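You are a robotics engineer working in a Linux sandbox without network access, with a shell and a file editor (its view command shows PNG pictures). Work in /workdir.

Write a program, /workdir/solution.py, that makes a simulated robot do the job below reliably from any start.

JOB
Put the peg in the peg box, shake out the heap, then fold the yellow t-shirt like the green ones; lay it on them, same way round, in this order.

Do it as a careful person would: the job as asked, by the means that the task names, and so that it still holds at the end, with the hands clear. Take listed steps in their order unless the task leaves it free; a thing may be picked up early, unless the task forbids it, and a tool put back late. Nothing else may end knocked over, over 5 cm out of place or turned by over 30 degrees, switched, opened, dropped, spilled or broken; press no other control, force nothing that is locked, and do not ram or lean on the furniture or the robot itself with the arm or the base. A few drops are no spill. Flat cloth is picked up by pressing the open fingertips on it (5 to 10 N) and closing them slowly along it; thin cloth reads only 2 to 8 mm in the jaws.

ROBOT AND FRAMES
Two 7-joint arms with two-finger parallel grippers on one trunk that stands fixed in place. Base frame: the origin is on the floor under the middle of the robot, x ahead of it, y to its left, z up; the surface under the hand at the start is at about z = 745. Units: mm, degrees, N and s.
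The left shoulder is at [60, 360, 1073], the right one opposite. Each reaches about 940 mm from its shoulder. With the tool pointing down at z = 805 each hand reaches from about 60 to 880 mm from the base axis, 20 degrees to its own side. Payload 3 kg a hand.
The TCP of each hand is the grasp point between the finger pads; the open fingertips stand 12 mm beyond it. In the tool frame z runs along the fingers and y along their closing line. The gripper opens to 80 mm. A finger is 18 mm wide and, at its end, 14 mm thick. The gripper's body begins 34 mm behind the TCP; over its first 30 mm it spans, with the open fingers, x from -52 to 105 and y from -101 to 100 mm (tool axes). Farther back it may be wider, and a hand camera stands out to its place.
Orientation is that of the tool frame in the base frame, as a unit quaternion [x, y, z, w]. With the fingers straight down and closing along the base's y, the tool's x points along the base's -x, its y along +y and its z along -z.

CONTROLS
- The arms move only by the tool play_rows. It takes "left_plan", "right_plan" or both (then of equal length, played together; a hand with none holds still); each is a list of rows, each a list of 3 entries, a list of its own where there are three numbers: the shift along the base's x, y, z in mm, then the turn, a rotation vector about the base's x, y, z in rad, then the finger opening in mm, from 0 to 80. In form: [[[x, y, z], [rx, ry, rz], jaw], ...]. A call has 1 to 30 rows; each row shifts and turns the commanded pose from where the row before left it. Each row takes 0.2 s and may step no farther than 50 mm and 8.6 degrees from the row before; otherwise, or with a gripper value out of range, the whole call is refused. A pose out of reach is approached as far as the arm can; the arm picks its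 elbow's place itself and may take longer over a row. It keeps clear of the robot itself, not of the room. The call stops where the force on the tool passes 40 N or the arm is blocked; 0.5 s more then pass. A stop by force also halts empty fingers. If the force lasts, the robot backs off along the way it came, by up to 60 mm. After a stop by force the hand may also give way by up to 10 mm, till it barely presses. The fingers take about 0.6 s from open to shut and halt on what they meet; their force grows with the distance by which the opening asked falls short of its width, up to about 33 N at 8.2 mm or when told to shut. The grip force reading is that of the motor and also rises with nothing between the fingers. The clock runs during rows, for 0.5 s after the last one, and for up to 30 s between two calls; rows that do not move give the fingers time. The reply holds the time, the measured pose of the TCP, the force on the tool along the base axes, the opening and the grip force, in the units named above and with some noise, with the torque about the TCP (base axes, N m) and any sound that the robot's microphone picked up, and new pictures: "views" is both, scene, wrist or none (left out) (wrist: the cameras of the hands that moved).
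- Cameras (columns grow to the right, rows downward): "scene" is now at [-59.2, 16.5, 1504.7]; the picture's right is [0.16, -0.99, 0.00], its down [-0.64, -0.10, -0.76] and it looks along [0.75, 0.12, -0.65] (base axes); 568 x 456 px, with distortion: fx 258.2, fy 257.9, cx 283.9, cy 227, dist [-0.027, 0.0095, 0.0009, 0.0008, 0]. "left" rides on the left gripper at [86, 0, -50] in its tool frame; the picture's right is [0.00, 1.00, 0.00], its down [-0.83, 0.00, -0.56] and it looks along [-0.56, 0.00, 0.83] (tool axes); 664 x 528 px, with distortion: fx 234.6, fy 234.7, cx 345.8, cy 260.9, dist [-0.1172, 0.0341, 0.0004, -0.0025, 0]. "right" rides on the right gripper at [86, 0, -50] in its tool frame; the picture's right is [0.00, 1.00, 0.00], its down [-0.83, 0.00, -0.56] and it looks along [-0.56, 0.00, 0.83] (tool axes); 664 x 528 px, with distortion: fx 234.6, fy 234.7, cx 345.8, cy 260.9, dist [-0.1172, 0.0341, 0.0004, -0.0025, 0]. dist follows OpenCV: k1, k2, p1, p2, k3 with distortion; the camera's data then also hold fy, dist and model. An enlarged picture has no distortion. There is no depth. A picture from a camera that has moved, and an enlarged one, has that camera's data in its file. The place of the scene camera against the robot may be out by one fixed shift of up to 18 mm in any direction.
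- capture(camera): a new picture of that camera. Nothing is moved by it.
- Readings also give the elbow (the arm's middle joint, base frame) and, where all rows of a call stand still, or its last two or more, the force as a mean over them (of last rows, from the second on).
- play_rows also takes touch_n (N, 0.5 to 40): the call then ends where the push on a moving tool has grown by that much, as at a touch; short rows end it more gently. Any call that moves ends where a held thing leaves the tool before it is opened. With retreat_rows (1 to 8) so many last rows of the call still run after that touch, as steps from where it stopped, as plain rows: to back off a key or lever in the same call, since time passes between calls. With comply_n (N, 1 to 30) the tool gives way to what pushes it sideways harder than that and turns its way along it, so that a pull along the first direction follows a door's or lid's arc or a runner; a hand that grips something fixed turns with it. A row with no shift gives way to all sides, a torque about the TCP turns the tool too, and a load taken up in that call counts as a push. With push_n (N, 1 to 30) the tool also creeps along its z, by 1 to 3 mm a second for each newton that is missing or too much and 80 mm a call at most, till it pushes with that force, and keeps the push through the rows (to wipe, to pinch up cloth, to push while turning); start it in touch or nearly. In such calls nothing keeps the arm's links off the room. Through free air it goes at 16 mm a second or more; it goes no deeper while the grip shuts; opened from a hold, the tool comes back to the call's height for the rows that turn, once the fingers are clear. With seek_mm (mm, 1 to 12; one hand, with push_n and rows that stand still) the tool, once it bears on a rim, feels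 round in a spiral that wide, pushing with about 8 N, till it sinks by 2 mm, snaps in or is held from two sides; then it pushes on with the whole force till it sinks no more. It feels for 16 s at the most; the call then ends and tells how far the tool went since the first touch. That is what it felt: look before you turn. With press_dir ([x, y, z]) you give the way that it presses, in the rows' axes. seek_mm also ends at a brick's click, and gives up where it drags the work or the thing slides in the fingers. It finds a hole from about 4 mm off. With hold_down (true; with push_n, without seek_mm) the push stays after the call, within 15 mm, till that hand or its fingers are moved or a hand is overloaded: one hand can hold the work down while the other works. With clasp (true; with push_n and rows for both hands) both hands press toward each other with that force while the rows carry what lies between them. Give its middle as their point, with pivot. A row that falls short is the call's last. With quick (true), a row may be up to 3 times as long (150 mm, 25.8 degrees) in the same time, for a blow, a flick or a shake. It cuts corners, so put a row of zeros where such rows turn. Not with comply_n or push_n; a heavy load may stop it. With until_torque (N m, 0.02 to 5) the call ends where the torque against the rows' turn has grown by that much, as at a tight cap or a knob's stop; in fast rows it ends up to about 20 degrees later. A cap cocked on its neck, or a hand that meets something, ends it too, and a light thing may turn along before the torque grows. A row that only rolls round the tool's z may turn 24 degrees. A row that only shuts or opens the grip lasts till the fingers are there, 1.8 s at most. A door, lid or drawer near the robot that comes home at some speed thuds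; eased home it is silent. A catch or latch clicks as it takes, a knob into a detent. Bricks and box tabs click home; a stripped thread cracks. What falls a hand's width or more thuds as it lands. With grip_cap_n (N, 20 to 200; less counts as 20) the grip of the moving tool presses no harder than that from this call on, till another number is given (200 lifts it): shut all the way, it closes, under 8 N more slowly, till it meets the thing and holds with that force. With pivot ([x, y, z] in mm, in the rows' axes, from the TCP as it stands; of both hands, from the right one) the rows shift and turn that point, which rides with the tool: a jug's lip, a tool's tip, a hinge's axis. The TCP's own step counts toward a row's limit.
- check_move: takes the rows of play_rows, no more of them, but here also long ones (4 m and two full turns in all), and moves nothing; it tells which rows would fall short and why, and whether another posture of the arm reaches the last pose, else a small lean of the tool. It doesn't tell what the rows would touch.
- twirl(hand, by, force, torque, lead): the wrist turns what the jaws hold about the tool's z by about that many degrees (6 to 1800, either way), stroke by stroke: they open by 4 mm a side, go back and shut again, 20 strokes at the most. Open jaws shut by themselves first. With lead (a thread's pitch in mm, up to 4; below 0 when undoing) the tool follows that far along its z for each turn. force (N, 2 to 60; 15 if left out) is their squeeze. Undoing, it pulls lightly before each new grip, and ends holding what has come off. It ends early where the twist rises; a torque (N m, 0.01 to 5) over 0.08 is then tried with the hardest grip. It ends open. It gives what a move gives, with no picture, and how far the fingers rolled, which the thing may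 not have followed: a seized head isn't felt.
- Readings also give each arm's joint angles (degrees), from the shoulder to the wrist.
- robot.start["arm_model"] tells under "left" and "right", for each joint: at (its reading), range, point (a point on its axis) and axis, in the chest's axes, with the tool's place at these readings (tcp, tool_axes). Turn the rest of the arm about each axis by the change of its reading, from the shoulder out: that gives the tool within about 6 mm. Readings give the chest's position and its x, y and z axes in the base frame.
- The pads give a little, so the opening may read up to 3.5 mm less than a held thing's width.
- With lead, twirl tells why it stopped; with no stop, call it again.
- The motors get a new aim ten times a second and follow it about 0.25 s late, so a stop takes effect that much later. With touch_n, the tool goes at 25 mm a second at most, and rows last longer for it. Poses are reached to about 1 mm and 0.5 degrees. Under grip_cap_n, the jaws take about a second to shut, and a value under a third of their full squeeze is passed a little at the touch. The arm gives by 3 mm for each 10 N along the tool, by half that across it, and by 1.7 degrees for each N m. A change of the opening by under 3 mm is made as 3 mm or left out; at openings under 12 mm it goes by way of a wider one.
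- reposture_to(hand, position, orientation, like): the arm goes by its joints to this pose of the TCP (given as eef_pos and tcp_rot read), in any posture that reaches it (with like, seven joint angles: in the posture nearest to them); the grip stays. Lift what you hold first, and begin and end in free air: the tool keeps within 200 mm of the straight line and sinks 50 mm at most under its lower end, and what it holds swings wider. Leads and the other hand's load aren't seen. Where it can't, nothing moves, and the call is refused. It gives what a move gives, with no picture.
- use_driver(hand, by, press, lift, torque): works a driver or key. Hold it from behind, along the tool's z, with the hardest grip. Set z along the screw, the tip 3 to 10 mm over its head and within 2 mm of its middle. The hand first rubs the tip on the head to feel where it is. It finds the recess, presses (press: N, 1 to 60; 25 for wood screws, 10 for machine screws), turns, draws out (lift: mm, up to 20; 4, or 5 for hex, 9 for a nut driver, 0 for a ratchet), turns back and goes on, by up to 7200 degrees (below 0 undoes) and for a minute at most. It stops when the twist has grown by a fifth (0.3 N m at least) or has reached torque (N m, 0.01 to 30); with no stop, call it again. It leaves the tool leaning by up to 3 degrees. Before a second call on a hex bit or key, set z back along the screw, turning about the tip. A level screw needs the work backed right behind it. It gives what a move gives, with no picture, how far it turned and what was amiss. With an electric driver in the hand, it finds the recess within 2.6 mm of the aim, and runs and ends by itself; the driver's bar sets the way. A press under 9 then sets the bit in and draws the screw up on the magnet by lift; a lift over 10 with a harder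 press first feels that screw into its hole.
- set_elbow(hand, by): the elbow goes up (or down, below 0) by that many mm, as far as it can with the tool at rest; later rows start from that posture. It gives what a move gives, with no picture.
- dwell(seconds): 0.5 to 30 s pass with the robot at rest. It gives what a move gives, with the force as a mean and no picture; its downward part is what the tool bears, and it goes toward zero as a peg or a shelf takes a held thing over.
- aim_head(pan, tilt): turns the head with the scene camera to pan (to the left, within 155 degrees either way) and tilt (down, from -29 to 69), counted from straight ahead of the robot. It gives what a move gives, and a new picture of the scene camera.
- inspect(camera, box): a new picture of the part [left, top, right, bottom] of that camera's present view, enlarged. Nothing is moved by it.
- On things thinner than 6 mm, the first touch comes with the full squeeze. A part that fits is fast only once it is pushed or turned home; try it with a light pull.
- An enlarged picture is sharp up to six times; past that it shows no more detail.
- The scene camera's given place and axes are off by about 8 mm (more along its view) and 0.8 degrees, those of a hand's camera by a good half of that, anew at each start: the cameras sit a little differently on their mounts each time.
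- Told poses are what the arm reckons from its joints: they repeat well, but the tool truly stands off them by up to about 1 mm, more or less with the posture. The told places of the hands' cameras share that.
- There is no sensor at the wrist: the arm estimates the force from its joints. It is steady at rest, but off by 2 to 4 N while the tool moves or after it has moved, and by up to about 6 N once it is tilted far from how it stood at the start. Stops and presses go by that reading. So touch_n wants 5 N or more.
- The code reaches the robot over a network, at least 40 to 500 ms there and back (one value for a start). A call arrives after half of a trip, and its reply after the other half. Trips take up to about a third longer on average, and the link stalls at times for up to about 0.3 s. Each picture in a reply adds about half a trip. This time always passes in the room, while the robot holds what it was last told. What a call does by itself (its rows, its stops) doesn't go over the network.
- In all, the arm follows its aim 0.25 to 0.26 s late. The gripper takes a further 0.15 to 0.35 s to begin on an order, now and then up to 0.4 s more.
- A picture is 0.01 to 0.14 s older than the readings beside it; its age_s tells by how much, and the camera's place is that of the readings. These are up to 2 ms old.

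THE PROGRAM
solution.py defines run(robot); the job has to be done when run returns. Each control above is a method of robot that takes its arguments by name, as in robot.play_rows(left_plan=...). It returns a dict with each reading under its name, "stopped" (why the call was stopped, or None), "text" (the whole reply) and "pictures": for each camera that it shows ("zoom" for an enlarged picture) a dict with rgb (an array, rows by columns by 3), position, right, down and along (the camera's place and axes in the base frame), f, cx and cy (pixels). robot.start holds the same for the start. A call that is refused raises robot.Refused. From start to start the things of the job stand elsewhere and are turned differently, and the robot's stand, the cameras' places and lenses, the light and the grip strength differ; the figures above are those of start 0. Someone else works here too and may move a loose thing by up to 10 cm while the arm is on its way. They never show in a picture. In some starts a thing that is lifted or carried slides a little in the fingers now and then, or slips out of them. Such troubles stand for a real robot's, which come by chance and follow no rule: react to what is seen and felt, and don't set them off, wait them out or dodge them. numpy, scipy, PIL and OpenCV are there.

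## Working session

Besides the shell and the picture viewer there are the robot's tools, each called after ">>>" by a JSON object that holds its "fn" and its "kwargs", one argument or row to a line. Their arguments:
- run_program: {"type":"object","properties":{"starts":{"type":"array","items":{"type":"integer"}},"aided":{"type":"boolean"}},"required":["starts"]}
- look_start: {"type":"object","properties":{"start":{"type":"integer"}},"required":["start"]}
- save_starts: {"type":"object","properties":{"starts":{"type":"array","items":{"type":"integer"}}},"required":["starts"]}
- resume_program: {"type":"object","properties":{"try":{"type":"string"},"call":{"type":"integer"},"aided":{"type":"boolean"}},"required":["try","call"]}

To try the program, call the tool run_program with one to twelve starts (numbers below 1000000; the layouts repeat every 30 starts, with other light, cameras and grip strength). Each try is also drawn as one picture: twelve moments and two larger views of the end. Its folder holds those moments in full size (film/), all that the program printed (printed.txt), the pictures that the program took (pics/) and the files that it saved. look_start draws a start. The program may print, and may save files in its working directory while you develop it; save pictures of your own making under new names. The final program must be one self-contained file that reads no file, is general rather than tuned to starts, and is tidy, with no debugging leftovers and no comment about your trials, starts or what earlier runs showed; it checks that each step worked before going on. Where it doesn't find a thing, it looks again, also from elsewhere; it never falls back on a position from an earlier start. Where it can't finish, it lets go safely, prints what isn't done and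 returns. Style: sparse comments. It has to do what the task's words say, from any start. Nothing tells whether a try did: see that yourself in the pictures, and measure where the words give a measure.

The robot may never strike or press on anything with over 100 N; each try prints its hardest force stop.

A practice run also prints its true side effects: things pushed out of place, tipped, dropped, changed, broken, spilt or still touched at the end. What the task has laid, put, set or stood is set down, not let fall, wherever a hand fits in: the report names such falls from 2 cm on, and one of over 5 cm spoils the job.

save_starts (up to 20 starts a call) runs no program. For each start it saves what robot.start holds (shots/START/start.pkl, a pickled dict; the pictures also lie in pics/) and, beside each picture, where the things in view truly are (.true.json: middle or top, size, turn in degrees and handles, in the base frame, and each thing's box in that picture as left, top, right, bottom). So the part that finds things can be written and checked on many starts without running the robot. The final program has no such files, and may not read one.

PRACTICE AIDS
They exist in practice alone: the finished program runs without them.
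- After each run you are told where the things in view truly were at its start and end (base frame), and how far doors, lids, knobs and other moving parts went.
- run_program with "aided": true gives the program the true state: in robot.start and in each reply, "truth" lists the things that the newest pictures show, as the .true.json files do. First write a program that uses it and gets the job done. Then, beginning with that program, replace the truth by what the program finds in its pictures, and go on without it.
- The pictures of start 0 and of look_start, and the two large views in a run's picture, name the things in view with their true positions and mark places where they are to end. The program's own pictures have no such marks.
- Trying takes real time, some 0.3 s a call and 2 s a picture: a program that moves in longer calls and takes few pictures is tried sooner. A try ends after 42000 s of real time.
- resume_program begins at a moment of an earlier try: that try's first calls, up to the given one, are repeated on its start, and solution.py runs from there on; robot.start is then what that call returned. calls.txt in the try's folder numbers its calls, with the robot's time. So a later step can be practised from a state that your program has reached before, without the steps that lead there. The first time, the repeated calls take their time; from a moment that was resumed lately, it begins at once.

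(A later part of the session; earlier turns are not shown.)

```bash
cd /workdir; cat dev/p4_cloth.py
```

```text
PILE_TOP, BOX_TOP = TABLE + 42, TABLE + 57


class Area:
    """The free part of the table, and where the collar is to lie for folding."""

    def __init__(self, near, right, box, pile):
        self.near, self.box = near, box
        self.left = min(box.pts[:, 1].min(), pile.pts[:, 1].min() - 10, right + 720)
        self.middle = np.array([590, (right + self.left) / 2])
        self.collar = np.array([max(near + 22, 315), min(self.left - 278, -55)])

    def roll(self, xy):
        """The lean that lifts the left hand's camera over the peg box when its fingertips are at xy."""
        return float(np.interp(np.linalg.norm(self.box.pts - xy - (0, 90), axis=1).min(), [45, 90], [9, 0]))


def rest(hand):
    return pose_at(hand, (520, 390 * SIDE[hand]), TABLE + 290, -45 * SIDE[hand])


def view_cloth(arms, about, z=TABLE + 4, height=470):
    """Look down on the shirt with both hands empty."""
    for shift in ((0, 0), (80, -160), (-100, 320), (0, 200), (0, -360)):
        first = [{h: arms.raised(h, TABLE + 110) for h in HANDS}]
        also = {"left": rest("left"), "jaw": dict.fromkeys(HANDS, 80)}
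        about = np.add(about, shift)
        cloth = Cloth(arms.look("right", about, height, first=first, also=also), about, z)
        arrived = arms.arrived
        if not arrived:
            arms.move({h: shifted(arms.pose(h), (0, 80 * SIDE[h]), 30) for h in HANDS})
        arms.tidy()
        if arrived and cloth.area > 8000:
            return cloth
    raise Stuck("the yellow t-shirt can't be seen")


def pinch_pose(arms, hand, xy, yaw, lean, opening):
    """Fingertips just over the surface. At the limits of its reach the hand leans less as asked, or turns."""
    z = arms.floor(xy) + (0.7 if arms.misses == 0 else -0.3)
    for turn in sorted(range(-200, 201, 10), key=lambda a: min(abs(a), abs(abs(a) - 180) + 35)):
        if abs(yaw + turn - mid_yaw(hand, xy)) < 155:
            turned = Frame((0, 0), 90 + nearest(turn, 0, 180)).at(*lean)
            for share in (1, 0.5, 0):
                pose = tips_at(hand, xy, z, yaw + turn, share * turned, opening, level=True)
                if dist(arms.feasible(hand, pose), pose) < 0.1:
                    return pose
    return None


def pinch(arms, spots, opening=40, least=0.6):
    """Press the open fingertips on the cloth and shut them slowly; spots gives each hand its xy, yaw and lean.
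    Tells whether every hand then holds at least that thickness."""
    low = {h: pinch_pose(arms, h, *spot, opening) for h, spot in spots.items()}
    held = False
    if all(pose is not None for pose in low.values()):
        def at(z):
            return {h: shifted(pose, z=z) for h, pose in low.items()}

        up = {h: arms.raised(h, TABLE + 90) for h in spots}
        if arms.move({**up, "jaw": dict.fromkeys(spots, opening)}, at(70), {**at(16), "speed": 30}):
            tilt = min(abs(rotation(pose).as_matrix()[2, 1]) for pose in low.values())
            shut = [{**at(-k * round(0.3 * tilt * opening)), "jaw": dict.fromkeys(spots, (1 - k) * opening)} for k in (0.25, 0.5, 0.75, 1)]
            arms.move({**at(0), "speed": 9}, *shut, {"wait": 2})
            if "left the tool" in arms.last["text"]:
                # A thick fold that gives way between the half-shut fingers reads as a loss.
                arms.move(shut[-1], {"wait": 2})
            held = not arms.last["stopped"] and all(arms.holds(h, least) for h in spots)
    arms.misses = 0 if held else arms.misses + 1
    return held


def let_go(arms, onward, opening=40, sweep=18, rise=8):
    """Open the hands and draw them up and on, each along its own direction."""
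    away = {h: shifted(arms.pose(h), sweep * np.asarray(way), rise) for h, way in onward.items()}
    clear = {h: shifted(away[h], 10 * np.asarray(way), 70) for h, way in onward.items()}
    arms.move({"jaw": dict.fromkeys(onward, opening)}, away, clear, speed=40)


def put_down(arms, onward=(0, 0), opening=36):
    """Lower whatever cloth is still held high, well clear of the table's edge, and let go."""
    high = {h: arms.pose(h) for h in HANDS if arms.holds(h) and arms.pose(h)[2] > PILE_TOP + 40}
    if high:
        arms.move({h: pose_at(h, (max(p[0], 470), p[1]), PILE_TOP + 30, p[3]) for h, p in high.items()}, speed=45)
    busy = [h for h in HANDS if arms.jaw[h] == 0 or arms.pose(h)[2] < TABLE + 60]
    if busy:
        let_go(arms, dict.fromkeys(busy, onward), opening)


def shake(poses, times=2):
    low = {h: shifted(p, z=-70) for h, p in poses.items()}
    return [{**low, "speed": 140}, {**poses, "speed": 140}] * times


def lifted(arms, hands, by):
    return {h: shifted(arms.pose(h), z=by) for h in hands}


def spots_abreast(points, pitch=0, area=None):
    """Both hands side by side, closing across the line between them; pitch leans their tips away from the robot."""
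    frame = Frame((0, 0), heading(points["left"] - points["right"]) - 90)
    spots = {}
    for hand, xy in points.items():
        across, ahead = frame.local(xy - SHOULDER[hand][:2])
        far = np.interp(math.hypot(across, ahead), [420, 560], [0, 1])
        # Close to its shoulder a hand leans well only within its arm's plane; farther out the wrists keep apart.
        roll = (1 - far) * pitch * np.clip(across / max(ahead, 1), -1, 1)
        close, lift = dist(*points.values()) < 200, area.roll(points["left"]) if area else 0
        roll += close * far * 3 - lift if hand == "left" else -close * (far * 9 + lift / 3)
        spots[hand] = xy, frame.angle - 90 * SIDE[hand], roll * frame.u + pitch * frame.v
    return spots


def abreast(frame, v, z, gap, pitch=0):
    spots = spots_abreast({h: frame.at(-SIDE[h] * gap / 2, v) for h in HANDS}, pitch)
    return {h: tips_at(h, xy, z, yaw, lean) for h, (xy, yaw, lean) in spots.items()}


def span(arms):
    return dist(*(pose[:3] + rotation(pose).apply([0, 0, TIP]) for pose in map(arms.pose, HANDS)))


def pinch_end(arms, area, frame, u, v):
    """Take the cloth at two points that lie left and right of a frame's middle."""
    right, left = sorted((frame.at(s * u, v - 4 * min(arms.misses, 3)) for s in (1, -1)), key=lambda p: p[1])
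    return pinch(arms, spots_abreast({"left": left, "right": right}, 0, area))


def tip_spot(arms, hand, cloth, score):
    tip, inward = cloth.tip(score)
    yaw = easy_yaw(hand, tip, heading(inward), 360)
    return tip + (14 + 14 * min(arms.misses, 3)) * inward, yaw, (0, 0)


def trail(arms, hand, start, end, yaw, also=None):
    """Shake what the hand holds, then trail it over the table so that its lowest tip lies last."""
    top = {hand: pose_at(hand, start, start[2], yaw)}
    arms.move({**lifted(arms, [hand], 150), **(also or {})}, top, *shake(top), {hand: pose_at(hand, end, end[2], yaw), "speed": 65})
    return arms.arrived and arms.holds(hand)


def open_heap(arms, area, cloth):
    """Take the heap by its top and shake it out."""
    top = cloth.pts[np.argmax(cloth.depth(cloth.pts) - cloth.away(cloth.pts.mean(0)))]
    x, y = area.near + 300, max(area.left - 170, -90)
    for z in (70, 45, 25):
        over = {"right": pose_at("right", top, TABLE + 155, 90), "jaw": {"right": 50}}
        arms.move(over, {"right": pose_at("right", top, TABLE + z, 90), "speed": 40}, {"jaw": {"right": 0}})
        if arms.holds("right"):
            arms.misses = 0
            break
    held = arms.holds("right") or pinch(arms, {"right": (top, 90, (0, 0))})
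    shaken = held and trail(arms, "right", (x, y, TABLE + 470), (x, y - 400, TABLE + 40), -55)
    put_down(arms)
    return shaken


def spread(arms, area):
    """Shake the cloth between both hands and lay it down away from the robot."""
    frame, gap = Frame((max(400, area.near + 60), max(area.middle[1], area.collar[1] - 30)), 0), span(arms)
    high = abreast(frame, 0, TABLE + 385, gap)
    arms.move(lifted(arms, HANDS, 90), high, *shake(high, 3), abreast(frame, 0, TABLE + 305, gap),
              {**abreast(frame, 330, TABLE + 20, gap), "speed": 60})
    put_down(arms, (1, 0))


def draw_out(arms, area, cloth, hand, score):
    """Hang the cloth from a tip, take its lowest tip with the other hand and spread it between the two."""
    other, side = OTHER[hand], SIDE[hand]
    x, y = within(hand, np.array([area.near + 260, max(area.middle[1] - side * 230, -330)]), 840)
    start, end = np.array([x, y, TABLE + 540]), np.array([max(area.near + 170, 420), y + side * 560, TABLE + 95])
    aside = pose_at(other, (470, min(side * y - 330, -390) * side), TABLE + 260, 45 * side)
    spot = tip_spot(arms, hand, cloth, score)
    arms.move({hand: pose_at(hand, spot[0], TABLE + 140, easy_yaw(hand, spot[0], spot[1])), other: aside})
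    if not (pinch(arms, {hand: spot}) and trail(arms, hand, start, end, -80 * side)):
        return False
    about = (start + 0.25 * (end - start))[:2]
    for _ in range(3):
        first = [{other: arms.raised(other, TABLE + 110), "jaw": {other: 80}}]
        cloth = Cloth(arms.look(other, about, 380, 80 * side, first), about)
        if cloth.area > 5000:
            score = cloth.away(end[:2]) * (side * (end[1] - cloth.pts[:, 1]) > 0)
            if pinch(arms, {other: tip_spot(arms, other, cloth, score)}):
                spread(arms, area)
                return True
    return False


def spread_by_tips(arms, area, cloth, hand):
    """Spread it anew between the tip that this hand held and the tip that hung lowest."""
    x, y = cloth.pts.T
    score = {hand: SIDE[hand] * y + 0.3 * x, OTHER[hand]: -0.5 * SIDE[hand] * y - x}
    if not pinch(arms, {h: tip_spot(arms, h, cloth, score[h]) for h in HANDS}):
        return False
    spread(arms, area)
    return True


def spread_by_hem(arms, area, hem):
    """Shake the shirt upside down, which frees its shoulders, and lay those down nearest to the robot."""
    if not pinch_end(arms, area, hem, HALF - 20, -10):
        return False
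    frame, gap = Frame((max(370, area.near + 50), area.collar[1]), 0), span(arms)
    high = abreast(frame, 120, TABLE + LENGTH + 100, gap)
    arms.move(lifted(arms, HANDS, 150), high, *shake(high, 3), abreast(frame, 0, TABLE + LENGTH + 10, gap),
              {**abreast(frame, 440, TABLE + 50, gap), "speed": 55})
    put_down(arms, (1, 0))
    return True


def lay_flat(arms, area, collar):
    """Take the shirt by its shoulders, shake it and lay it down, collar toward the robot."""
    if not pinch_end(arms, area, collar, HALF, top_edge(HALF) - 8):
        return False
    gap, drop = span(arms), LENGTH + top_edge(HALF) - 10
    frame = Frame(area.collar + (LENGTH - drop, 0), 0)
    high = abreast(frame, drop - 40, TABLE + drop + 100, gap)
    if arms.move(lifted(arms, HANDS, 150), high, *shake(high, 3)):
        arms.move(abreast(frame, min(drop + 95, 850 - frame.origin[0]), TABLE + drop + 45, gap), {"wait": 1},
                  abreast(frame, 50, TABLE + 28, gap), {**abreast(frame, 0, TABLE + 8, gap), "speed": 30}, speed=48)
    put_down(arms, (-1, 0))
    return True


def sleeve_tip(cloth, frame, side):
    u, v = frame.local(cloth.pts)
    return cloth.tip(side * u - 0.3 * np.abs(v + 90))[0]


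def flatten(arms, area, cloth):
    """Shake the shirt out till it lies flat and face down, collar toward the robot. Gives its outline and frame."""
    hand, done = "left", [None]
    for _ in range(18):
        (collar, collar_misfit), (hem, hem_misfit) = find_collar(cloth), find_hem(cloth)
        slack = 4.8 if cloth.area > 115000 else 3.3 if cloth.area > 76000 else 0
        has_collar = collar_misfit < slack and abs(collar.v[0]) > 0.5 and arms.misses < 3
        has_hem = hem_misfit < 6 and abs(hem.v[0]) > 0.5 and arms.misses < 5
        note(arms, "state", done[-1], cloth.area, cloth.printed, collar_misfit, hem_misfit, arms.misses)
        if has_collar and done[-1] == "shoulders" and not cloth.printed:
            frame, misfit = fit_shirt(cloth, collar)
            sleeves = [abs(frame.local(sleeve_tip(cloth, frame, s))[0]) for s in (1, -1)]
            note(arms, "flat", frame.origin, frame.angle, misfit, sleeves)
            if misfit < 7 and min(sleeves) > HALF + 12 and dist(frame.origin, area.collar) < 45 and frame.v[0] < -0.99:
                return cloth, Frame(frame.origin, nearest(frame.angle, 180))
        x, y = cloth.pts.T
        if cloth.printed and cloth.area > 115000 and (has_collar and collar.v[0] < 0 or has_hem and hem.v[0] > 0):
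            # Bringing its left sleeve to the right turns it over.
            hand = "right"
            step = draw_out(arms, area, cloth, hand, y - 0.3 * x) and "tip"
        elif has_collar and done[-2:] != ["shoulders"] * 2:
            step = lay_flat(arms, area, collar) and "shoulders"
        elif has_hem and done[-2:] != ["hem"] * 2:
            step = spread_by_hem(arms, area, hem) and "hem"
        elif done[-1] == "tip" and cloth.area > 70000 and arms.misses < 5:
            step = spread_by_tips(arms, area, cloth, hand) and "tips"
        else:
            hand = "left"
            level = arms.floor(cloth.pts, 35) == np.minimum(arms.floor(cloth.pts, -35), PILE_TOP)
            score = cloth.away(cloth.pts.mean(0) - (0, 160)) * level * (x > area.near + 25)
            if dist(cloth.tip(score)[0], SHOULDER[hand][:2]) < 860 and arms.misses < 3:
                step = draw_out(arms, area, cloth, hand, score) and "tip"
            else:
                step = open_heap(arms, area, cloth) and "heap"
        done += [step] if step else []
        put_down(arms)
        cloth = view_cloth(arms, area.collar + (LENGTH / 2 if step == "shoulders" else 260, 0))
    raise Stuck("the t-shirt won't lie flat")
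```

```bash
cd /workdir; cat dev/p5_fold.py
```

```text
def fold_side(arms, cloth, frame, side, half, pull):
    """Fold one side in along a line that far from the middle, after pulling the shirt toward that side.
    The left hand takes the sleeve, the right one the end of the hem."""
    out, yaw, inset = side * frame.u, frame.angle - 180, 4 * min(arms.misses, 3)
    waist = frame.at(0, 35 - LENGTH)
    spot = {"left": sleeve_tip(cloth, frame, side) - (12 + 2 * inset) * out - 6 * frame.v,
            "right": waist + (cloth.edge(waist, out) - 6 - inset) * out}
    spots = {h: (spot[h], yaw, (0, 0)) for h in HANDS}
    # A finger that closes outward takes the cloth from farther in.
    gathered = {"left": 20 if side > 0 else 37, "right": 19}
    radius = {h: (spot[h] - frame.origin) @ out - half - gathered[h] for h in HANDS}
    if side < 0:
        spots["left"] = spot["left"] - 4 * out, yaw - 60, 12 * toward(yaw - 60)
        arms.move({"left": pose_at("left", frame.at(60, -105), TABLE + 130, yaw - 60),
                   "right": pose_at("right", spot["right"], TABLE + 100, yaw)})
    if not pinch(arms, spots):
        return False
    yaws = {h: arms.pose(h)[3] for h in HANDS}

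    def on_arc(hand, angle, lean=0):
        c, s = toward(angle)
        xy = spot[hand] + (pull + radius[hand] * (c - 1)) * out
        return tips_at(hand, xy, TABLE + 3 + 0.8 * radius[hand] * s + angle / 16, yaws[hand], lean * out)

    steps = [{"left": on_arc("left", a, 30 - a / 12) if side < 0 else on_arc("left", min(a, 140), -min(a / 6, 24)), "right": on_arc("right", a)}
             for a in (50, 80, 110, 140, 162, 180)]
    if pull:
        steps[:1] = [{h: shifted(on_arc(h, 25 if h == "left" else 55), by * out) for h in HANDS} for by in (-pull, 18)]
    arms.move(*steps, speed=45)
    if side > 0 and arms.arrived:
        let_go(arms, {"right": -out}, 30)
        arms.move({"right": pose_at("right", (540, arms.pose("right")[1] - 400), TABLE + 240, yaw), "speed": 110},
                  {"left": on_arc("left", 160, 5), "speed": 45}, {"left": on_arc("left", 180, 20), "speed": 45})
    put_down(arms, -out)
    return True


def lift_shoulders(arms, cloth, ahead, gap):
    """Take the shoulders beside the collar and try the grip with a small lift."""
    misses = arms.misses
    lines = {h: ahead.at(-SIDE[h] * (gap - 4) / 2, 80) for h in HANDS}
    back = {h: np.clip(cloth.edge(lines[h], -ahead.v), 55, 78) - 14 - 5 * min(misses, 3) for h in HANDS}
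    if pinch(arms, spots_abreast({h: lines[h] - back[h] * ahead.v for h in HANDS}, 5), least=1.6):
        raised = arms.move(abreast(ahead, 20, TABLE + 20, gap, 5), abreast(ahead, 28, TABLE + 70, gap), speed=45)
        if raised and all(arms.holds(h, 1.3) for h in HANDS):
            return True
        arms.move(abreast(ahead, 8, TABLE + 8, gap), speed=45)
        arms.misses = misses + 1
    put_down(arms, -ahead.v)
    return False


def fold_length(arms, cloth, frame):
    """Fold the shoulders over onto the hem."""
    ahead, gap = Frame(frame.origin, frame.angle - 180), 144
    if not lift_shoulders(arms, cloth, ahead, gap):
        return False
    # Lifting the shoulders draws the hem nearer, to where both hands can take it later.
    reach = min(SHOULDER[h][0] + math.sqrt(728 ** 2 - (ahead.at(-SIDE[h] * gap / 2, LENGTH)[1] - SHOULDER[h][1]) ** 2) for h in HANDS)
    slide = np.clip(ahead.at(0, LENGTH)[0] - reach, 0, 120)
    hem = LENGTH - slide
    rise = abreast(ahead, 20 + max(0, 40 - 2 * slide), TABLE + max(90, 55 + 1.27 * slide), gap)
    if arms.move(rise, abreast(ahead, hem - 280, TABLE + 150, gap), abreast(ahead, hem - 170, TABLE + 165, gap), speed=45, views="wrist"):
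        seen = Cloth(arms.picture("right"), ahead.at(0, hem))
        found = hem - 100 + np.median([seen.edge(ahead.at(u, hem - 100), ahead.v) for u in (-60, -30, 0, 30, 60)])
        note(arms, "hem", slide, hem, found)
        over = Frame(ahead.at(3, found if abs(found - hem) < 70 else hem), ahead.angle)
        way = ((-107, 135, -4), (-54, 90, -8), (-31, 50, -11), (-24, 20, -13))
        if arms.move(*(abreast(over, v, TABLE + z, gap, pitch) for v, z, pitch in way), speed=45):
            # The fingers stroke the collar flat as they leave.
            let_go(arms, dict.fromkeys(HANDS, ahead.v), 32, 40, -3)
    put_down(arms, ahead.v)
    return True


def fold(arms, area, cloth, frame, pile):
    """Fold the flat shirt to the pile's size. Gives its outline, and whether each fold came out straight."""
    half, excess, done = pile.width / 2 - 3, 0, []
    # The left hand must reach the right sleeve afterwards.
    short = dist(frame.at(-235, -105), SHOULDER["left"][:2]) - 815
    pull = min(short, area.left - 183 - frame.origin[1], 120)
    for _ in range(12):
        side = -1 if done else 1
        pull = pull if side > 0 and pull > 15 else 0
        if len(done) == 2:
            if fold_length(arms, cloth, frame):
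                return view_cloth(arms, frame.at(0, -0.6 * LENGTH), TABLE + 10), True
        elif fold_side(arms, cloth, frame, side, half - excess / 2, pull):
            done.append(side)
            frame = Frame(frame.at(side * 8 + pull, 0), frame.angle)
        put_down(arms)
        cloth = view_cloth(arms, frame.at(0, -LENGTH / 2))
        frame, misfit = fit_shirt(cloth, frame, done)
        creases = np.array([cloth.edge(frame.at(0, v), s * frame.u) for s in done for v in (-60, -130, -210, -300, -400)])
        note(arms, "folded", done, pull, frame.origin, frame.angle, misfit, creases)
        if misfit > 10 or (np.abs(creases - half - 4) > 19).any() or arms.misses > 3:
            break
        excess = creases.mean() - half - 4 if done else 0
    return cloth, False


def view_pile(arms, about):
    for shift in ((0, 0), (0, 0), (60, -120), (0, 240), (-150, -120)):
        about = np.add(about, shift)
        pile = find_pile(arms.look("left", about, 400, also={"right": rest("right"), "jaw": {"left": 80}}))
        if pile and pile.whole and pile.mark is not None:
            arms.obstacles["pile"] = pile, PILE_TOP
            return pile
        about = pile.centre if pile else about
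    raise Stuck("the green t-shirts can't be seen")


def is_neat(packet, pile):
    return (packet.front_up and packet.stray < 15
            and -18 < packet.width - pile.width < 27 and -18 < packet.length - pile.length < 27)


def carry(arms, area, packet, there):
    """Take the folded shirt by its collar end, let it hang, and lay it down from its fold on, with its middle there."""
    here, gap = packet.frame, 140
    lines = {h: here.at(-SIDE[h] * gap / 2, 0) for h in HANDS}
    # The grip must reach the hem, which lies hidden under the shoulders; the far fingers stand on the table.
    edge = np.mean([packet.cloth.edge(lines[h], here.v) for h in HANDS])
    grip = np.clip(0.43 * LENGTH - packet.length / 2, edge - 30, edge - 20)
    opening = round(2 * (edge - grip)) + 10
    if not pinch(arms, spots_abreast({h: lines[h] + grip * here.v for h in HANDS}, -10, area), opening, 2):
        put_down(arms, opening=opening)
        return False
    note(arms, "grip")
    gap += 4
    drop, end = grip + packet.length / 2 - 16, grip - 5
    low, top = arms.floor(here.origin), arms.floor(there.origin)
    hanging = abreast(here, grip - 130, PILE_TOP + drop + 60, gap)
    if arms.move(abreast(here, grip - 20, low + 90, gap), abreast(here, grip - 110, low + drop + 10, gap), hanging, speed=45):
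        note(arms, "lifted")
        way = ((1.05, 1.0), (0.75, 0.85), (0.45, 0.6), (0.2, 0.3), (0.07, 0.1), (0, 0))
        way = [abreast(there, end - back * drop, top + 12 + up * drop, gap, TUNE["pitch"] * (1 - up)) for back, up in way]
        if arms.move(abreast(there, end - drop - 10, PILE_TOP + drop + 50, gap), {"wait": 1}, *way, speed=45):
            let_go(arms, dict.fromkeys(HANDS, there.v), 32, TUNE["sweep"], 4)
        elif min(arms.pose(h)[2] for h in HANDS) > top + 80:
            arms.move(hanging, speed=45)
    put_down(arms, there.v, opening)
    return True


def stack(arms, area, cloth, pile):
    """Lay the folded shirt on the pile. Gives its outline, and whether it lies there neatly."""
    packet = Packet(cloth)
    home = packet.frame
    for _ in range(5):
        note(arms, "packet", packet.frame.origin, packet.frame.angle, packet.width, packet.length, packet.stray, packet.front_up)
        if not is_neat(packet, pile):
            break
        pile = view_pile(arms, pile.centre)
        if carry(arms, area, packet, pile.frame()):
            first = [{h: arms.raised(h, PILE_TOP + 120) for h in HANDS}]
            pic = arms.look("left", pile.centre, 400, first=first, also={"right": rest("right"), "jaw": dict.fromkeys(HANDS, 80)})
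            cloth = Cloth(pic, pile.centre, PILE_TOP + 10)
            if cloth.area > 8000:
                packet = Packet(cloth)
                u, v = pile.frame().local(cloth.pts)
                beyond = np.r_[u.max(), -u.min(), v.max(), -v.min()] - np.repeat([pile.width, pile.length], 2) / 2
                note(arms, "stacked", pile.frame().local(packet.frame.origin), packet.frame.angle - pile.frame().angle, packet.width, packet.length, packet.stray, beyond)
                bare = pile.covers(cloth.plan.points(ndi.binary_opening(cloth.plan.green())), 110).sum() * cloth.plan.cell ** 2
                note(arms, "bare", bare)
                if is_neat(packet, pile) and np.abs(beyond - 2).max() < 21 and bare < 7000:
                    return cloth, True
                arms.tidy()
                if pile.covers(packet.frame.origin, 60) and not (is_neat(packet, pile) and carry(arms, area, packet, home)):
                    break
        cloth = view_cloth(arms, home.origin, TABLE + 10)
        packet = Packet(cloth)
    return cloth, False


def do_job(arms, todo):
    pics = {camera: arms.picture(camera) for camera in (*HANDS, "scene")}
    box = find_box(pics["left"]) or find_box(pics["scene"])
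    box = stow_peg(arms, box.centre if box else arms.pose("left")[:2])
    arms.obstacles["box"] = box, BOX_TOP
    todo.pop(0)

    pile = find_pile(arms.picture("left")) or find_pile(pics["scene"])
    pile = view_pile(arms, pile.centre if pile else box.centre)
    area = Area(table_corner(arms.picture("left"), pics["scene"])[0], table_corner(pics["right"], pics["scene"])[1], box, pile)
    note(arms, "area", area.near, area.left, area.middle, area.collar, pile.centre, pile.width, pile.length)
    heap = Cloth(arms.picture("right"), area.middle + (120, -80), TABLE + 40)
    for _ in range(4):
        heap = view_cloth(arms, heap.pts.mean(0) if heap.area > 5000 else area.middle, TABLE + 25, 380)
        if open_heap(arms, area, heap):
            break
    cloth = view_cloth(arms, area.middle)
    for _ in range(4):
        cloth, frame = flatten(arms, area, cloth)
        del todo[:-2]
        cloth, folded = fold(arms, area, cloth, frame, pile)
        if folded:
            cloth, stacked = stack(arms, area, cloth, pile)
            if stacked:
                todo.clear()
                return
        note(arms, "again")
    raise Stuck("the t-shirt doesn't come out neat")


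def run(robot):
    arms = Arms(robot)
    todo = ["put the peg in its box", "shake out the heap", "fold the t-shirt", "lay it on the green ones"]
    try:
        do_job(arms, todo)
    except (Stuck, robot.Refused) as reason:
        put_down(arms)
        print(f"Not done: {', '.join(todo)} ({reason}).")
```

```bash
cd /workdir; cat dev/p2_vision.py dev/p3_peg.py
```

```text
LENGTH, HALF = 423.0, 158.0


def project(pic, pts):
    d = np.asarray(pts, float) - pic["position"]
    z = np.maximum(d @ pic["along"], 1e-3)
    x, y = np.clip(d @ pic["right"] / z, -5, 5), np.clip(d @ pic["down"] / z, -5, 5)
    k1, k2, p1, p2, k3 = pic.get("dist", np.zeros(5))
    r2 = x * x + y * y
    s = 1 + r2 * (k1 + r2 * (k2 + r2 * k3))
    u = x * s + 2 * p1 * x * y + p2 * (r2 + 2 * x * x)
    v = y * s + p1 * (r2 + 2 * y * y) + 2 * p2 * x * y
    return np.stack([pic["cx"] + pic["f"] * u, pic["cy"] + pic.get("fy", pic["f"]) * v], -1)


class Plan:
    """A picture redrawn to scale on the level plane at height z."""

    def __init__(self, pic, z=TABLE, cell=2.0, about=(640, 0), half=(480, 820), place=None):
        self.pic, self.z, self.cell, self.origin = pic, z, cell, np.add(about, half).astype(float)
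        grid = self.origin - cell * np.moveaxis(np.indices([int(2 * h / cell) for h in half]), 0, -1)
        world = place(grid) if place else np.dstack([grid, np.full(grid.shape[:2], z)])
        uv = project(pic, world).astype(np.float32)
        self.rgb = cv2.remap(pic["rgb"], uv[..., 0], uv[..., 1], cv2.INTER_LINEAR)
        self.seen = ((uv > 0) & (uv < np.subtract(pic["rgb"].shape[1::-1], 1))).all(-1)
        smooth = cv2.GaussianBlur(self.rgb.astype(np.float32), (0, 0), 0.8)
        r, g, b = np.moveaxis(np.log(smooth + 6), -1, 0)
        wood_rg, wood_gb, wood_b = wood_colour(pic)
        # Colours are taken relative to the table's; a clipped red channel says nothing about hue.
        self.red, self.gold, self.light = r - g - wood_rg, g - b - wood_gb, b - wood_b
        self.red[(smooth[..., 0] > 245) & (self.red < 0) & (self.gold > -0.15)] = 0

    def points(self, mask):
        return self.origin - self.cell * np.argwhere(mask)

    def sample(self, image, pts):
        at = np.moveaxis((self.origin - pts) / self.cell, -1, 0)
        return ndi.map_coordinates(np.asarray(image, float), at, order=1, mode="nearest")

    def yellow(self):
        return self.gold - 1.5 * np.maximum(np.abs(self.red + 0.03) - 0.03, 0) > 0.2

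    def blue(self):
        return (self.gold < -0.46) & (self.red < -0.33)

    def green(self):
        return (self.red < -0.48) & (self.gold > -0.3)

    def white(self):
        return (np.abs(self.red + 0.2) < 0.09) & (np.abs(self.gold + 0.3) < 0.16) & (self.light > -0.6)

    def brown(self):
        return (self.red - 0.6 * self.gold > 0.13) & (self.red > 0)

    def wood(self):
        return (np.abs(self.red - 0.4 * self.gold) < 0.07) & (np.abs(self.gold - 0.03) < 0.17) & (self.light > -0.9)


def table_tint(pic):
    """The table's log ratios of red to green and green to blue, as this camera shows them."""
    rgb = cv2.blur(pic["rgb"], (5, 5))
    u, v = project(pic, np.mgrid[360:940:12, -400:450:12, TABLE:TABLE + 1].reshape(3, -1).T).astype(int).T
    seen = (u >= 0) & (u < rgb.shape[1]) & (v >= 0) & (v < 0.8 * rgb.shape[0])
    r, g, b = np.log(rgb[v[seen], u[seen]] + 6.0).T
    return (np.median(r - g), np.median(g - b)) if seen.sum() > 300 else (0.2, 0.37)


def wood_colour(pic):
    px = cv2.resize(pic["rgb"], None, fx=0.25, fy=0.25, interpolation=cv2.INTER_AREA).reshape(-1, 3).astype(float)
    (r, g, b), (rg, gb) = np.log(px + 6).T, pic["tint"]
    wood = (np.abs(r - g - rg - 0.02) < 0.16) & (np.abs(g - b - gb - 0.03) < 0.18) & (g - b - gb > r - g - rg - 0.16)
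    wood &= (px[:, 0] < 250) & (px[:, 1] > 60)
    if wood.sum() < 50:
        return rg, gb, np.median(b)
    return np.median((r - g)[wood]), np.median((g - b)[wood]), np.median(b[wood])


def blobs(mask, least=20):
    """The filled connected parts of a mask, largest first."""
    labels, _ = ndi.label(ndi.binary_opening(mask))
    sizes = np.bincount(labels.ravel())
    return [ndi.binary_fill_holes(labels == k) for k in np.argsort(-sizes)[:13] if k and sizes[k] >= least]


class Rect:
    """The tightest rectangle round some points; axis runs along its length."""

    def __init__(self, pts, cell):
        centre, (a, b), angle = cv2.minAreaRect(pts.astype(np.float32))
        self.pts, self.centre = pts, np.array(centre)
        self.length, self.width = max(a, b) + cell, min(a, b) + cell
        self.axis = toward(angle if a >= b else angle + 90)
        self.fill = len(pts) * cell ** 2 / (self.length * self.width)

    def frame(self):
        return Frame(self.centre, heading(self.axis))

    def covers(self, pts, margin):
        u, v = self.frame().local(pts)
        return (np.abs(u) < self.width / 2 + margin) & (np.abs(v) < self.length / 2 + margin)


def find_peg(pic, z=TABLE + 20):
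    plan = Plan(pic, z)
    for blob in blobs(ndi.binary_closing(ndi.binary_opening(plan.blue(), np.ones((2, 2))), np.ones((3, 3)), 3), 100):
        peg = Rect(plan.points(blob), plan.cell)
        if 45 < peg.length < 120 and peg.width < 55:
            peg.axis = np.linalg.eigh(np.cov(peg.pts.T))[1][:, 1]
            return peg
    return None


def find_box(pic):
    plan = Plan(pic, TABLE + 52)
    for blob in blobs(ndi.binary_closing(plan.white()), 600):
        box = Rect(plan.points(blob), plan.cell)
        if not (85 < box.length < 175 and 60 < box.width < 150 and box.fill > 0.78):
            continue
        ring = ndi.binary_dilation(blob, iterations=8) & ~ndi.binary_dilation(blob, iterations=2)
        if ((plan.red > -0.12) & plan.seen)[ring].mean() > 0.8 and plan.brown()[blob].mean() < 0.04:
            return box
    return None


def find_pile(pic, z=TABLE + 30):
    """The green pile; its axis points from the print to the collar."""
    plan = Plan(pic, z)
    for blob in blobs(plan.green(), 3000)[:1]:
        hull = np.zeros(blob.shape, np.uint8)
        cv2.fillConvexPoly(hull, cv2.convexHull(np.argwhere(blob)[:, ::-1].astype(np.int32)), 1)
        pile = Rect(plan.points(hull > 0), plan.cell)
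        pile.whole = plan.seen[ndi.binary_dilation(hull, iterations=4)].all() and pile.fill > 0.88
        marks = blobs(ndi.binary_erosion(hull, iterations=6) & plan.white() & ~blob | blob & plan.white(), 150)
        pile.mark = plan.points(marks[0]).mean(0) if marks else None
        if marks and (pile.centre - pile.mark) @ pile.axis < 0:
            pile.axis = -pile.axis
        return pile
    return None


def table_corner(*pics):
    """The x of the table's near edge and the y of its right one."""
    for pic in pics:
        plan = Plan(pic, cell=4, about=(600, -200), half=(520, 700))
        for top in blobs(ndi.binary_opening(plan.wood() | plan.yellow(), iterations=3), 5000)[:1]:
            return np.percentile(plan.points(top), 0.3, axis=0)
    raise Stuck("the table's edges can't be seen")


class Cloth:
    """The yellow shirt's outline in one picture."""

    def __init__(self, pic, about, z=TABLE + 4):
        self.plan = plan = Plan(pic, z, about=about, half=(400, 480))
        yellow = plan.yellow()
        parts = blobs(yellow, 400)
        self.mask = parts[0] if parts else np.zeros_like(yellow)
        if parts:
            # The print belongs to the shirt, also where it runs over an edge.
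            reach = int(40 / plan.cell)
            near = ndi.distance_transform_edt(~self.mask) < reach
            inner = ndi.distance_transform_edt(near) > reach
            self.mask = blobs(ndi.binary_closing(yellow | self.mask | inner & ~plan.wood() & (plan.gold < 0.02)))[0]
        self.pts = plan.points(self.mask)
        self.area = len(self.pts) * plan.cell ** 2
        inside, outside = ndi.distance_transform_edt(self.mask), ndi.distance_transform_edt(~self.mask)
        self.printed = (ndi.binary_erosion(self.mask, iterations=8) & plan.white()).sum() * plan.cell ** 2 > 600
        self.field = ndi.gaussian_filter(np.where(self.mask, inside - 0.5, 0.5 - outside), 0.7) * plan.cell

    def depth(self, pts):
        """How far inside the outline the points lie; negative outside."""
        return self.plan.sample(self.field, np.atleast_2d(pts))

    def away(self, xy):
        return np.linalg.norm(self.pts - xy, axis=1)

    def outline(self):
        line = max(cv2.findContours(self.mask.astype(np.uint8), cv2.RETR_EXTERNAL, cv2.CHAIN_APPROX_NONE)[0], key=len)
        return self.plan.origin - self.plan.cell * line[:, 0, ::-1]

    def edge(self, start, direction):
        """How far from start the cloth ends along a direction."""
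        steps = np.arange(0, 330.0)
        inside = steps[self.depth(start + np.outer(steps, direction)) > 0]
        return inside.max() if len(inside) else 0.0

    def tip(self, score):
        """The point that scores highest, and the direction into the cloth from there."""
        p = self.pts[np.argsort(score)[-5:]].mean(0)
        return p, unit(self.pts[np.linalg.norm(self.pts - p, axis=1) < 50].mean(0) - p)


class Frame:
    """Shirt coordinates on the table: u across, v from the hem toward the collar."""

    def __init__(self, origin, angle):
        self.origin, self.angle = np.asarray(origin, float), angle
        self.v, self.u = toward(angle), toward(angle - 90)

    def at(self, u, v):
        return self.origin + np.multiply.outer(u, self.u) + np.multiply.outer(v, self.v)

    def local(self, pts):
        return (pts - self.origin) @ self.u, (pts - self.origin) @ self.v


def top_edge(u):
    """The shirt's upper edge, below the line through the tips of its collar."""
    return np.interp(np.abs(u), [0, 25, 42, 53, 70, 140, 250], [-12, -9, -3, 0, -9, -40, -97])


def find_end(cloth, u, v):
    """The frame in which an end of the shirt, given by points on its edge, fits the outline best, and the misfit in mm."""
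    def misfit(x):
        frame = Frame(x[:2], x[2])
        body = np.minimum(cloth.depth(frame.at(np.linspace(-70, 70, 6), np.full(6, -53))) - 15, 0)
        return np.r_[cloth.depth(frame.at(u, v)), 0.3 * body]

    line = cloth.outline()
    seeds = []
    for k in range(0, len(line), 4):
        chord = line[(k + 28) % len(line)] - line[(k - 28) % len(line)]
        for angle in (heading(chord) + 90, heading(chord) - 90):
            seeds.append(np.r_[line[k] - v[len(v) // 2] * toward(angle), angle])
    seeds.sort(key=lambda x: np.mean(misfit(x) ** 2))
    best = min((least_squares(misfit, x, x_scale=[1, 1, 0.5], max_nfev=20) for x in seeds[:10]), key=lambda fit: fit.cost)
    return Frame(best.x[:2], best.x[2]), math.sqrt(2 * best.cost / len(u))


def find_collar(cloth):
    u = np.r_[np.linspace(-150, -80, 6), np.linspace(-70, 70, 21), np.linspace(80, 150, 6)]
    return find_end(cloth, u, top_edge(u))


def find_hem(cloth):
    side = np.linspace(-150, -25, 6)
    return find_end(cloth, np.r_[[-HALF] * 6, np.linspace(-135, 135, 15), [HALF] * 6], np.r_[side, np.zeros(15), side])


def fit_shirt(cloth, guess, folded=()):
    """Fit the flat shirt to the outline, leaving out sides that are folded in. Gives its frame and the misfit."""
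    u = np.linspace(-75 if -1 in folded else -130, 75 if 1 in folded else 130, 14)
    parts = [(u, top_edge(u)), (u, np.full(14, -LENGTH))]
    parts += [(np.full(10, s * HALF), np.linspace(15 - LENGTH, -200, 10)) for s in (1, -1) if s not in folded]
    u, v = np.concatenate(parts, axis=1)
    along = np.linspace(20 - LENGTH, -60, 10)

    def misfit(x):
        frame = Frame(x[:2], x[2])
        creases = [cloth.depth(frame.at(np.full(10, s * x[3]), along)) for s in folded if len(folded) == 2]
        return np.concatenate([cloth.depth(frame.at(u, v)), *creases])

    fit = least_squares(misfit, np.r_[guess.origin, guess.angle, 0.6 * HALF], loss="soft_l1", f_scale=4,
                        x_scale=[1, 1, 0.3, 1], max_nfev=40)
    return Frame(fit.x[:2], fit.x[2]), math.sqrt(np.mean(fit.fun ** 2))


class Packet:
    """The folded shirt, collar away from the robot; its frame lies in its middle."""

    def __init__(self, cloth):
        rect = Rect(cloth.pts, cloth.plan.cell)
        guess = Frame(rect.centre, nearest(heading(rect.axis), 0, 90))
        across, along = np.r_[-76:-51:8, 52:77:8], np.linspace(15, 160, 8)

        def misfit(x):
            u, v = np.r_[across, [-x[3]] * 8, [x[3]] * 8], np.r_[np.zeros(8), along, along]
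            return cloth.depth(Frame(x[:2], x[2]).at(u, v))

        x = np.r_[guess.at(0, guess.local(cloth.pts)[1].min()), guess.angle, 92]
        x = least_squares(misfit, x, loss="soft_l1", f_scale=3, max_nfev=40).x
        crease = Frame(x[:2], x[2])
        u, v = crease.local(cloth.pts)
        self.cloth, self.width, self.length = cloth, 2 * x[3], v.max()
        self.frame = Frame(crease.at(0, self.length / 2), crease.angle)
        self.stray = max(np.abs(u).max() - x[3], -v.min())
        marks = blobs(cloth.mask & cloth.plan.white(), 400)
        self.front_up = bool(marks) and dist(cloth.plan.points(marks[0]).mean(0), crease.at(0, 57)) < 24


def viewpoint(hand, xy, height, yaw):
    """The pose that puts the hand's camera that high over xy, with its clear field centred there."""
    pose = np.array([0, 0, 0, yaw, *(-17 * toward(yaw))], float)
    pose[:3] = np.array([xy[0], xy[1], TABLE + height]) - rotation(pose).apply([86, 0, -50])
    back = unit(SHOULDER[hand][:2] - pose[:2])
    while stretch_of(hand, pose) > 690:
        pose[:2] += back * height * 0.0175
        pose[4:] -= back
    return pose


def mount_error(pic, pose, opening):
    """How far a hand's camera sits from its told place (tool axes), going by the two black finger pads."""
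    rot = rotation(pose)
    dark = -np.log(pic["rgb"].max(-1).astype(np.float32) + 10)
    box = np.array([[x, opening / 2 + y, z] for x in (-9, 9) for y in (0, 10) for z in (-5, 11)])
    pads, found = [], []
    for side in (1, -1):
        corners = pose[:3] + rot.apply(box * [1, side, 1])
        middle = project(pic, corners.mean(0))
        shape = np.zeros((81, 81), np.float32)
        cv2.fillConvexPoly(shape, cv2.convexHull(np.round(project(pic, corners) - middle + 40).astype(np.int32)), 1)
        edges = cv2.GaussianBlur(shape, (0, 0), 2) - cv2.GaussianBlur(shape, (0, 0), 7)
        score = cv2.matchTemplate(cv2.getRectSubPix(dark, (181, 181), tuple(middle)), edges, cv2.TM_CCORR)
        pads.append(corners.mean(0))
        found.append(middle + cv2.minMaxLoc(score)[3] - 50)
    fit = least_squares(lambda t: (project(pic, pads - rot.apply(t)) - found).ravel(), np.zeros(3))
    return fit.x if fit.cost < 12 and np.linalg.norm(fit.x) < 20 else None


def survey(arms, near):
    """Look for peg and box from above, first at the given spot and then round it."""
    for shift in ((0, 0), (-90, 60), (40, -120), (0, 160), (-160, -160)):
        pic = arms.look("left", np.add(near, shift), 330, first=[{"left": arms.raised("left", TABLE + 120), "speed": 40}])
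        peg, box = find_peg(pic), find_box(pic)
        if peg and box:
            return peg, box
    raise Stuck("the peg or its box can't be seen")


def in_box(peg, box):
    u, v = Frame(box.centre, heading(box.axis)).local(peg.centre)
    return abs(u) < box.width / 2 - 12 and abs(v) < box.length / 2 - 20


def pick_peg(arms, peg, box, wary):
    yaw = easy_yaw("left", peg.centre, heading(peg.axis))
    for _ in range(4):
        aim, yaw = peg.centre, nearest(heading(peg.axis), yaw, 180)
        arms.move({"left": pose_at("left", aim, TABLE + 105, yaw), "jaw": {"left": 38}}, {"wait": 1}, views="wrist")
        peg = find_peg(arms.picture("left"))
        if peg is None:
            return False
        if dist(peg.centre, aim) < 10 and abs(nearest(heading(peg.axis) - yaw, 0, 180)) < 10:
            break
    aim, yaw = peg.centre, nearest(heading(peg.axis), yaw, 180)
    lean = 14 * unit(box.centre - aim) * wary
    if not arms.move({"left": pose_at("left", aim, TABLE + 72, yaw, lean)}, speed=40):
        return False
    arms.move({"left": pose_at("left", aim, TABLE + TIP + 2, yaw, lean)}, speed=10, touch_n=7)
    grip = arms.pose("left") + [0, 0, 4 * bool(arms.last["stopped"]), 0, 0, 0]
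    arms.move({"left": grip}, {"wait": 1}, {"jaw": {"left": 0}}, grip_cap_n=20)
    arms.move({"left": pose_at("left", aim, TABLE + 100, yaw, lean)}, speed=30)
    return arms.opening("left") > 5


def place_peg(arms, box):
    """Set the peg down askew, where the fingers have the most room."""
    held = arms.pose("left")
    yaw = min((easy_yaw("left", box.centre, heading(box.axis) + s) for s in (42, -42)), key=lambda a: abs(a - held[3]))
    box = find_box(arms.look("left", box.centre, 240, yaw)) or find_box(arms.look("left", box.centre, 380))
    if box is None:
        raise Stuck("the peg box can't be seen")
    yaw = min((nearest(heading(box.axis) + s, yaw, 180) for s in (42, -42)), key=lambda a: abs(a - yaw))
    if arms.opening("left") > 5 and arms.move({"left": pose_at("left", box.centre, TABLE + 90, yaw)}, speed=40):
        arms.move({"left": pose_at("left", box.centre, TABLE + 18, yaw)}, speed=10, touch_n=6)
        if arms.pose("left")[2] < TABLE + 62:
            arms.move({"left": arms.pose("left") + [0, 0, 2, 0, 0, 0]}, {"jaw": {"left": arms.opening("left") + 10}})
            arms.move({"left": arms.raised("left", TABLE + 120)}, speed=40)
        else:
            return False
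    return True


def stow_peg(arms, near):
    for attempt in range(6):
        peg, box = survey(arms, near)
        if in_box(peg, box):
            arms.move({"left": shifted(arms.pose("left"), z=10), "jaw": {"left": 80}}, grip_cap_n=200, views="wrist")
            return box
        near = (peg.centre + box.centre) / 2
        if pick_peg(arms, peg, box, wary=attempt % 2):
            if not any(place_peg(arms, box) for _ in range(3)):
                break
    raise Stuck("the peg won't go into its box")
```

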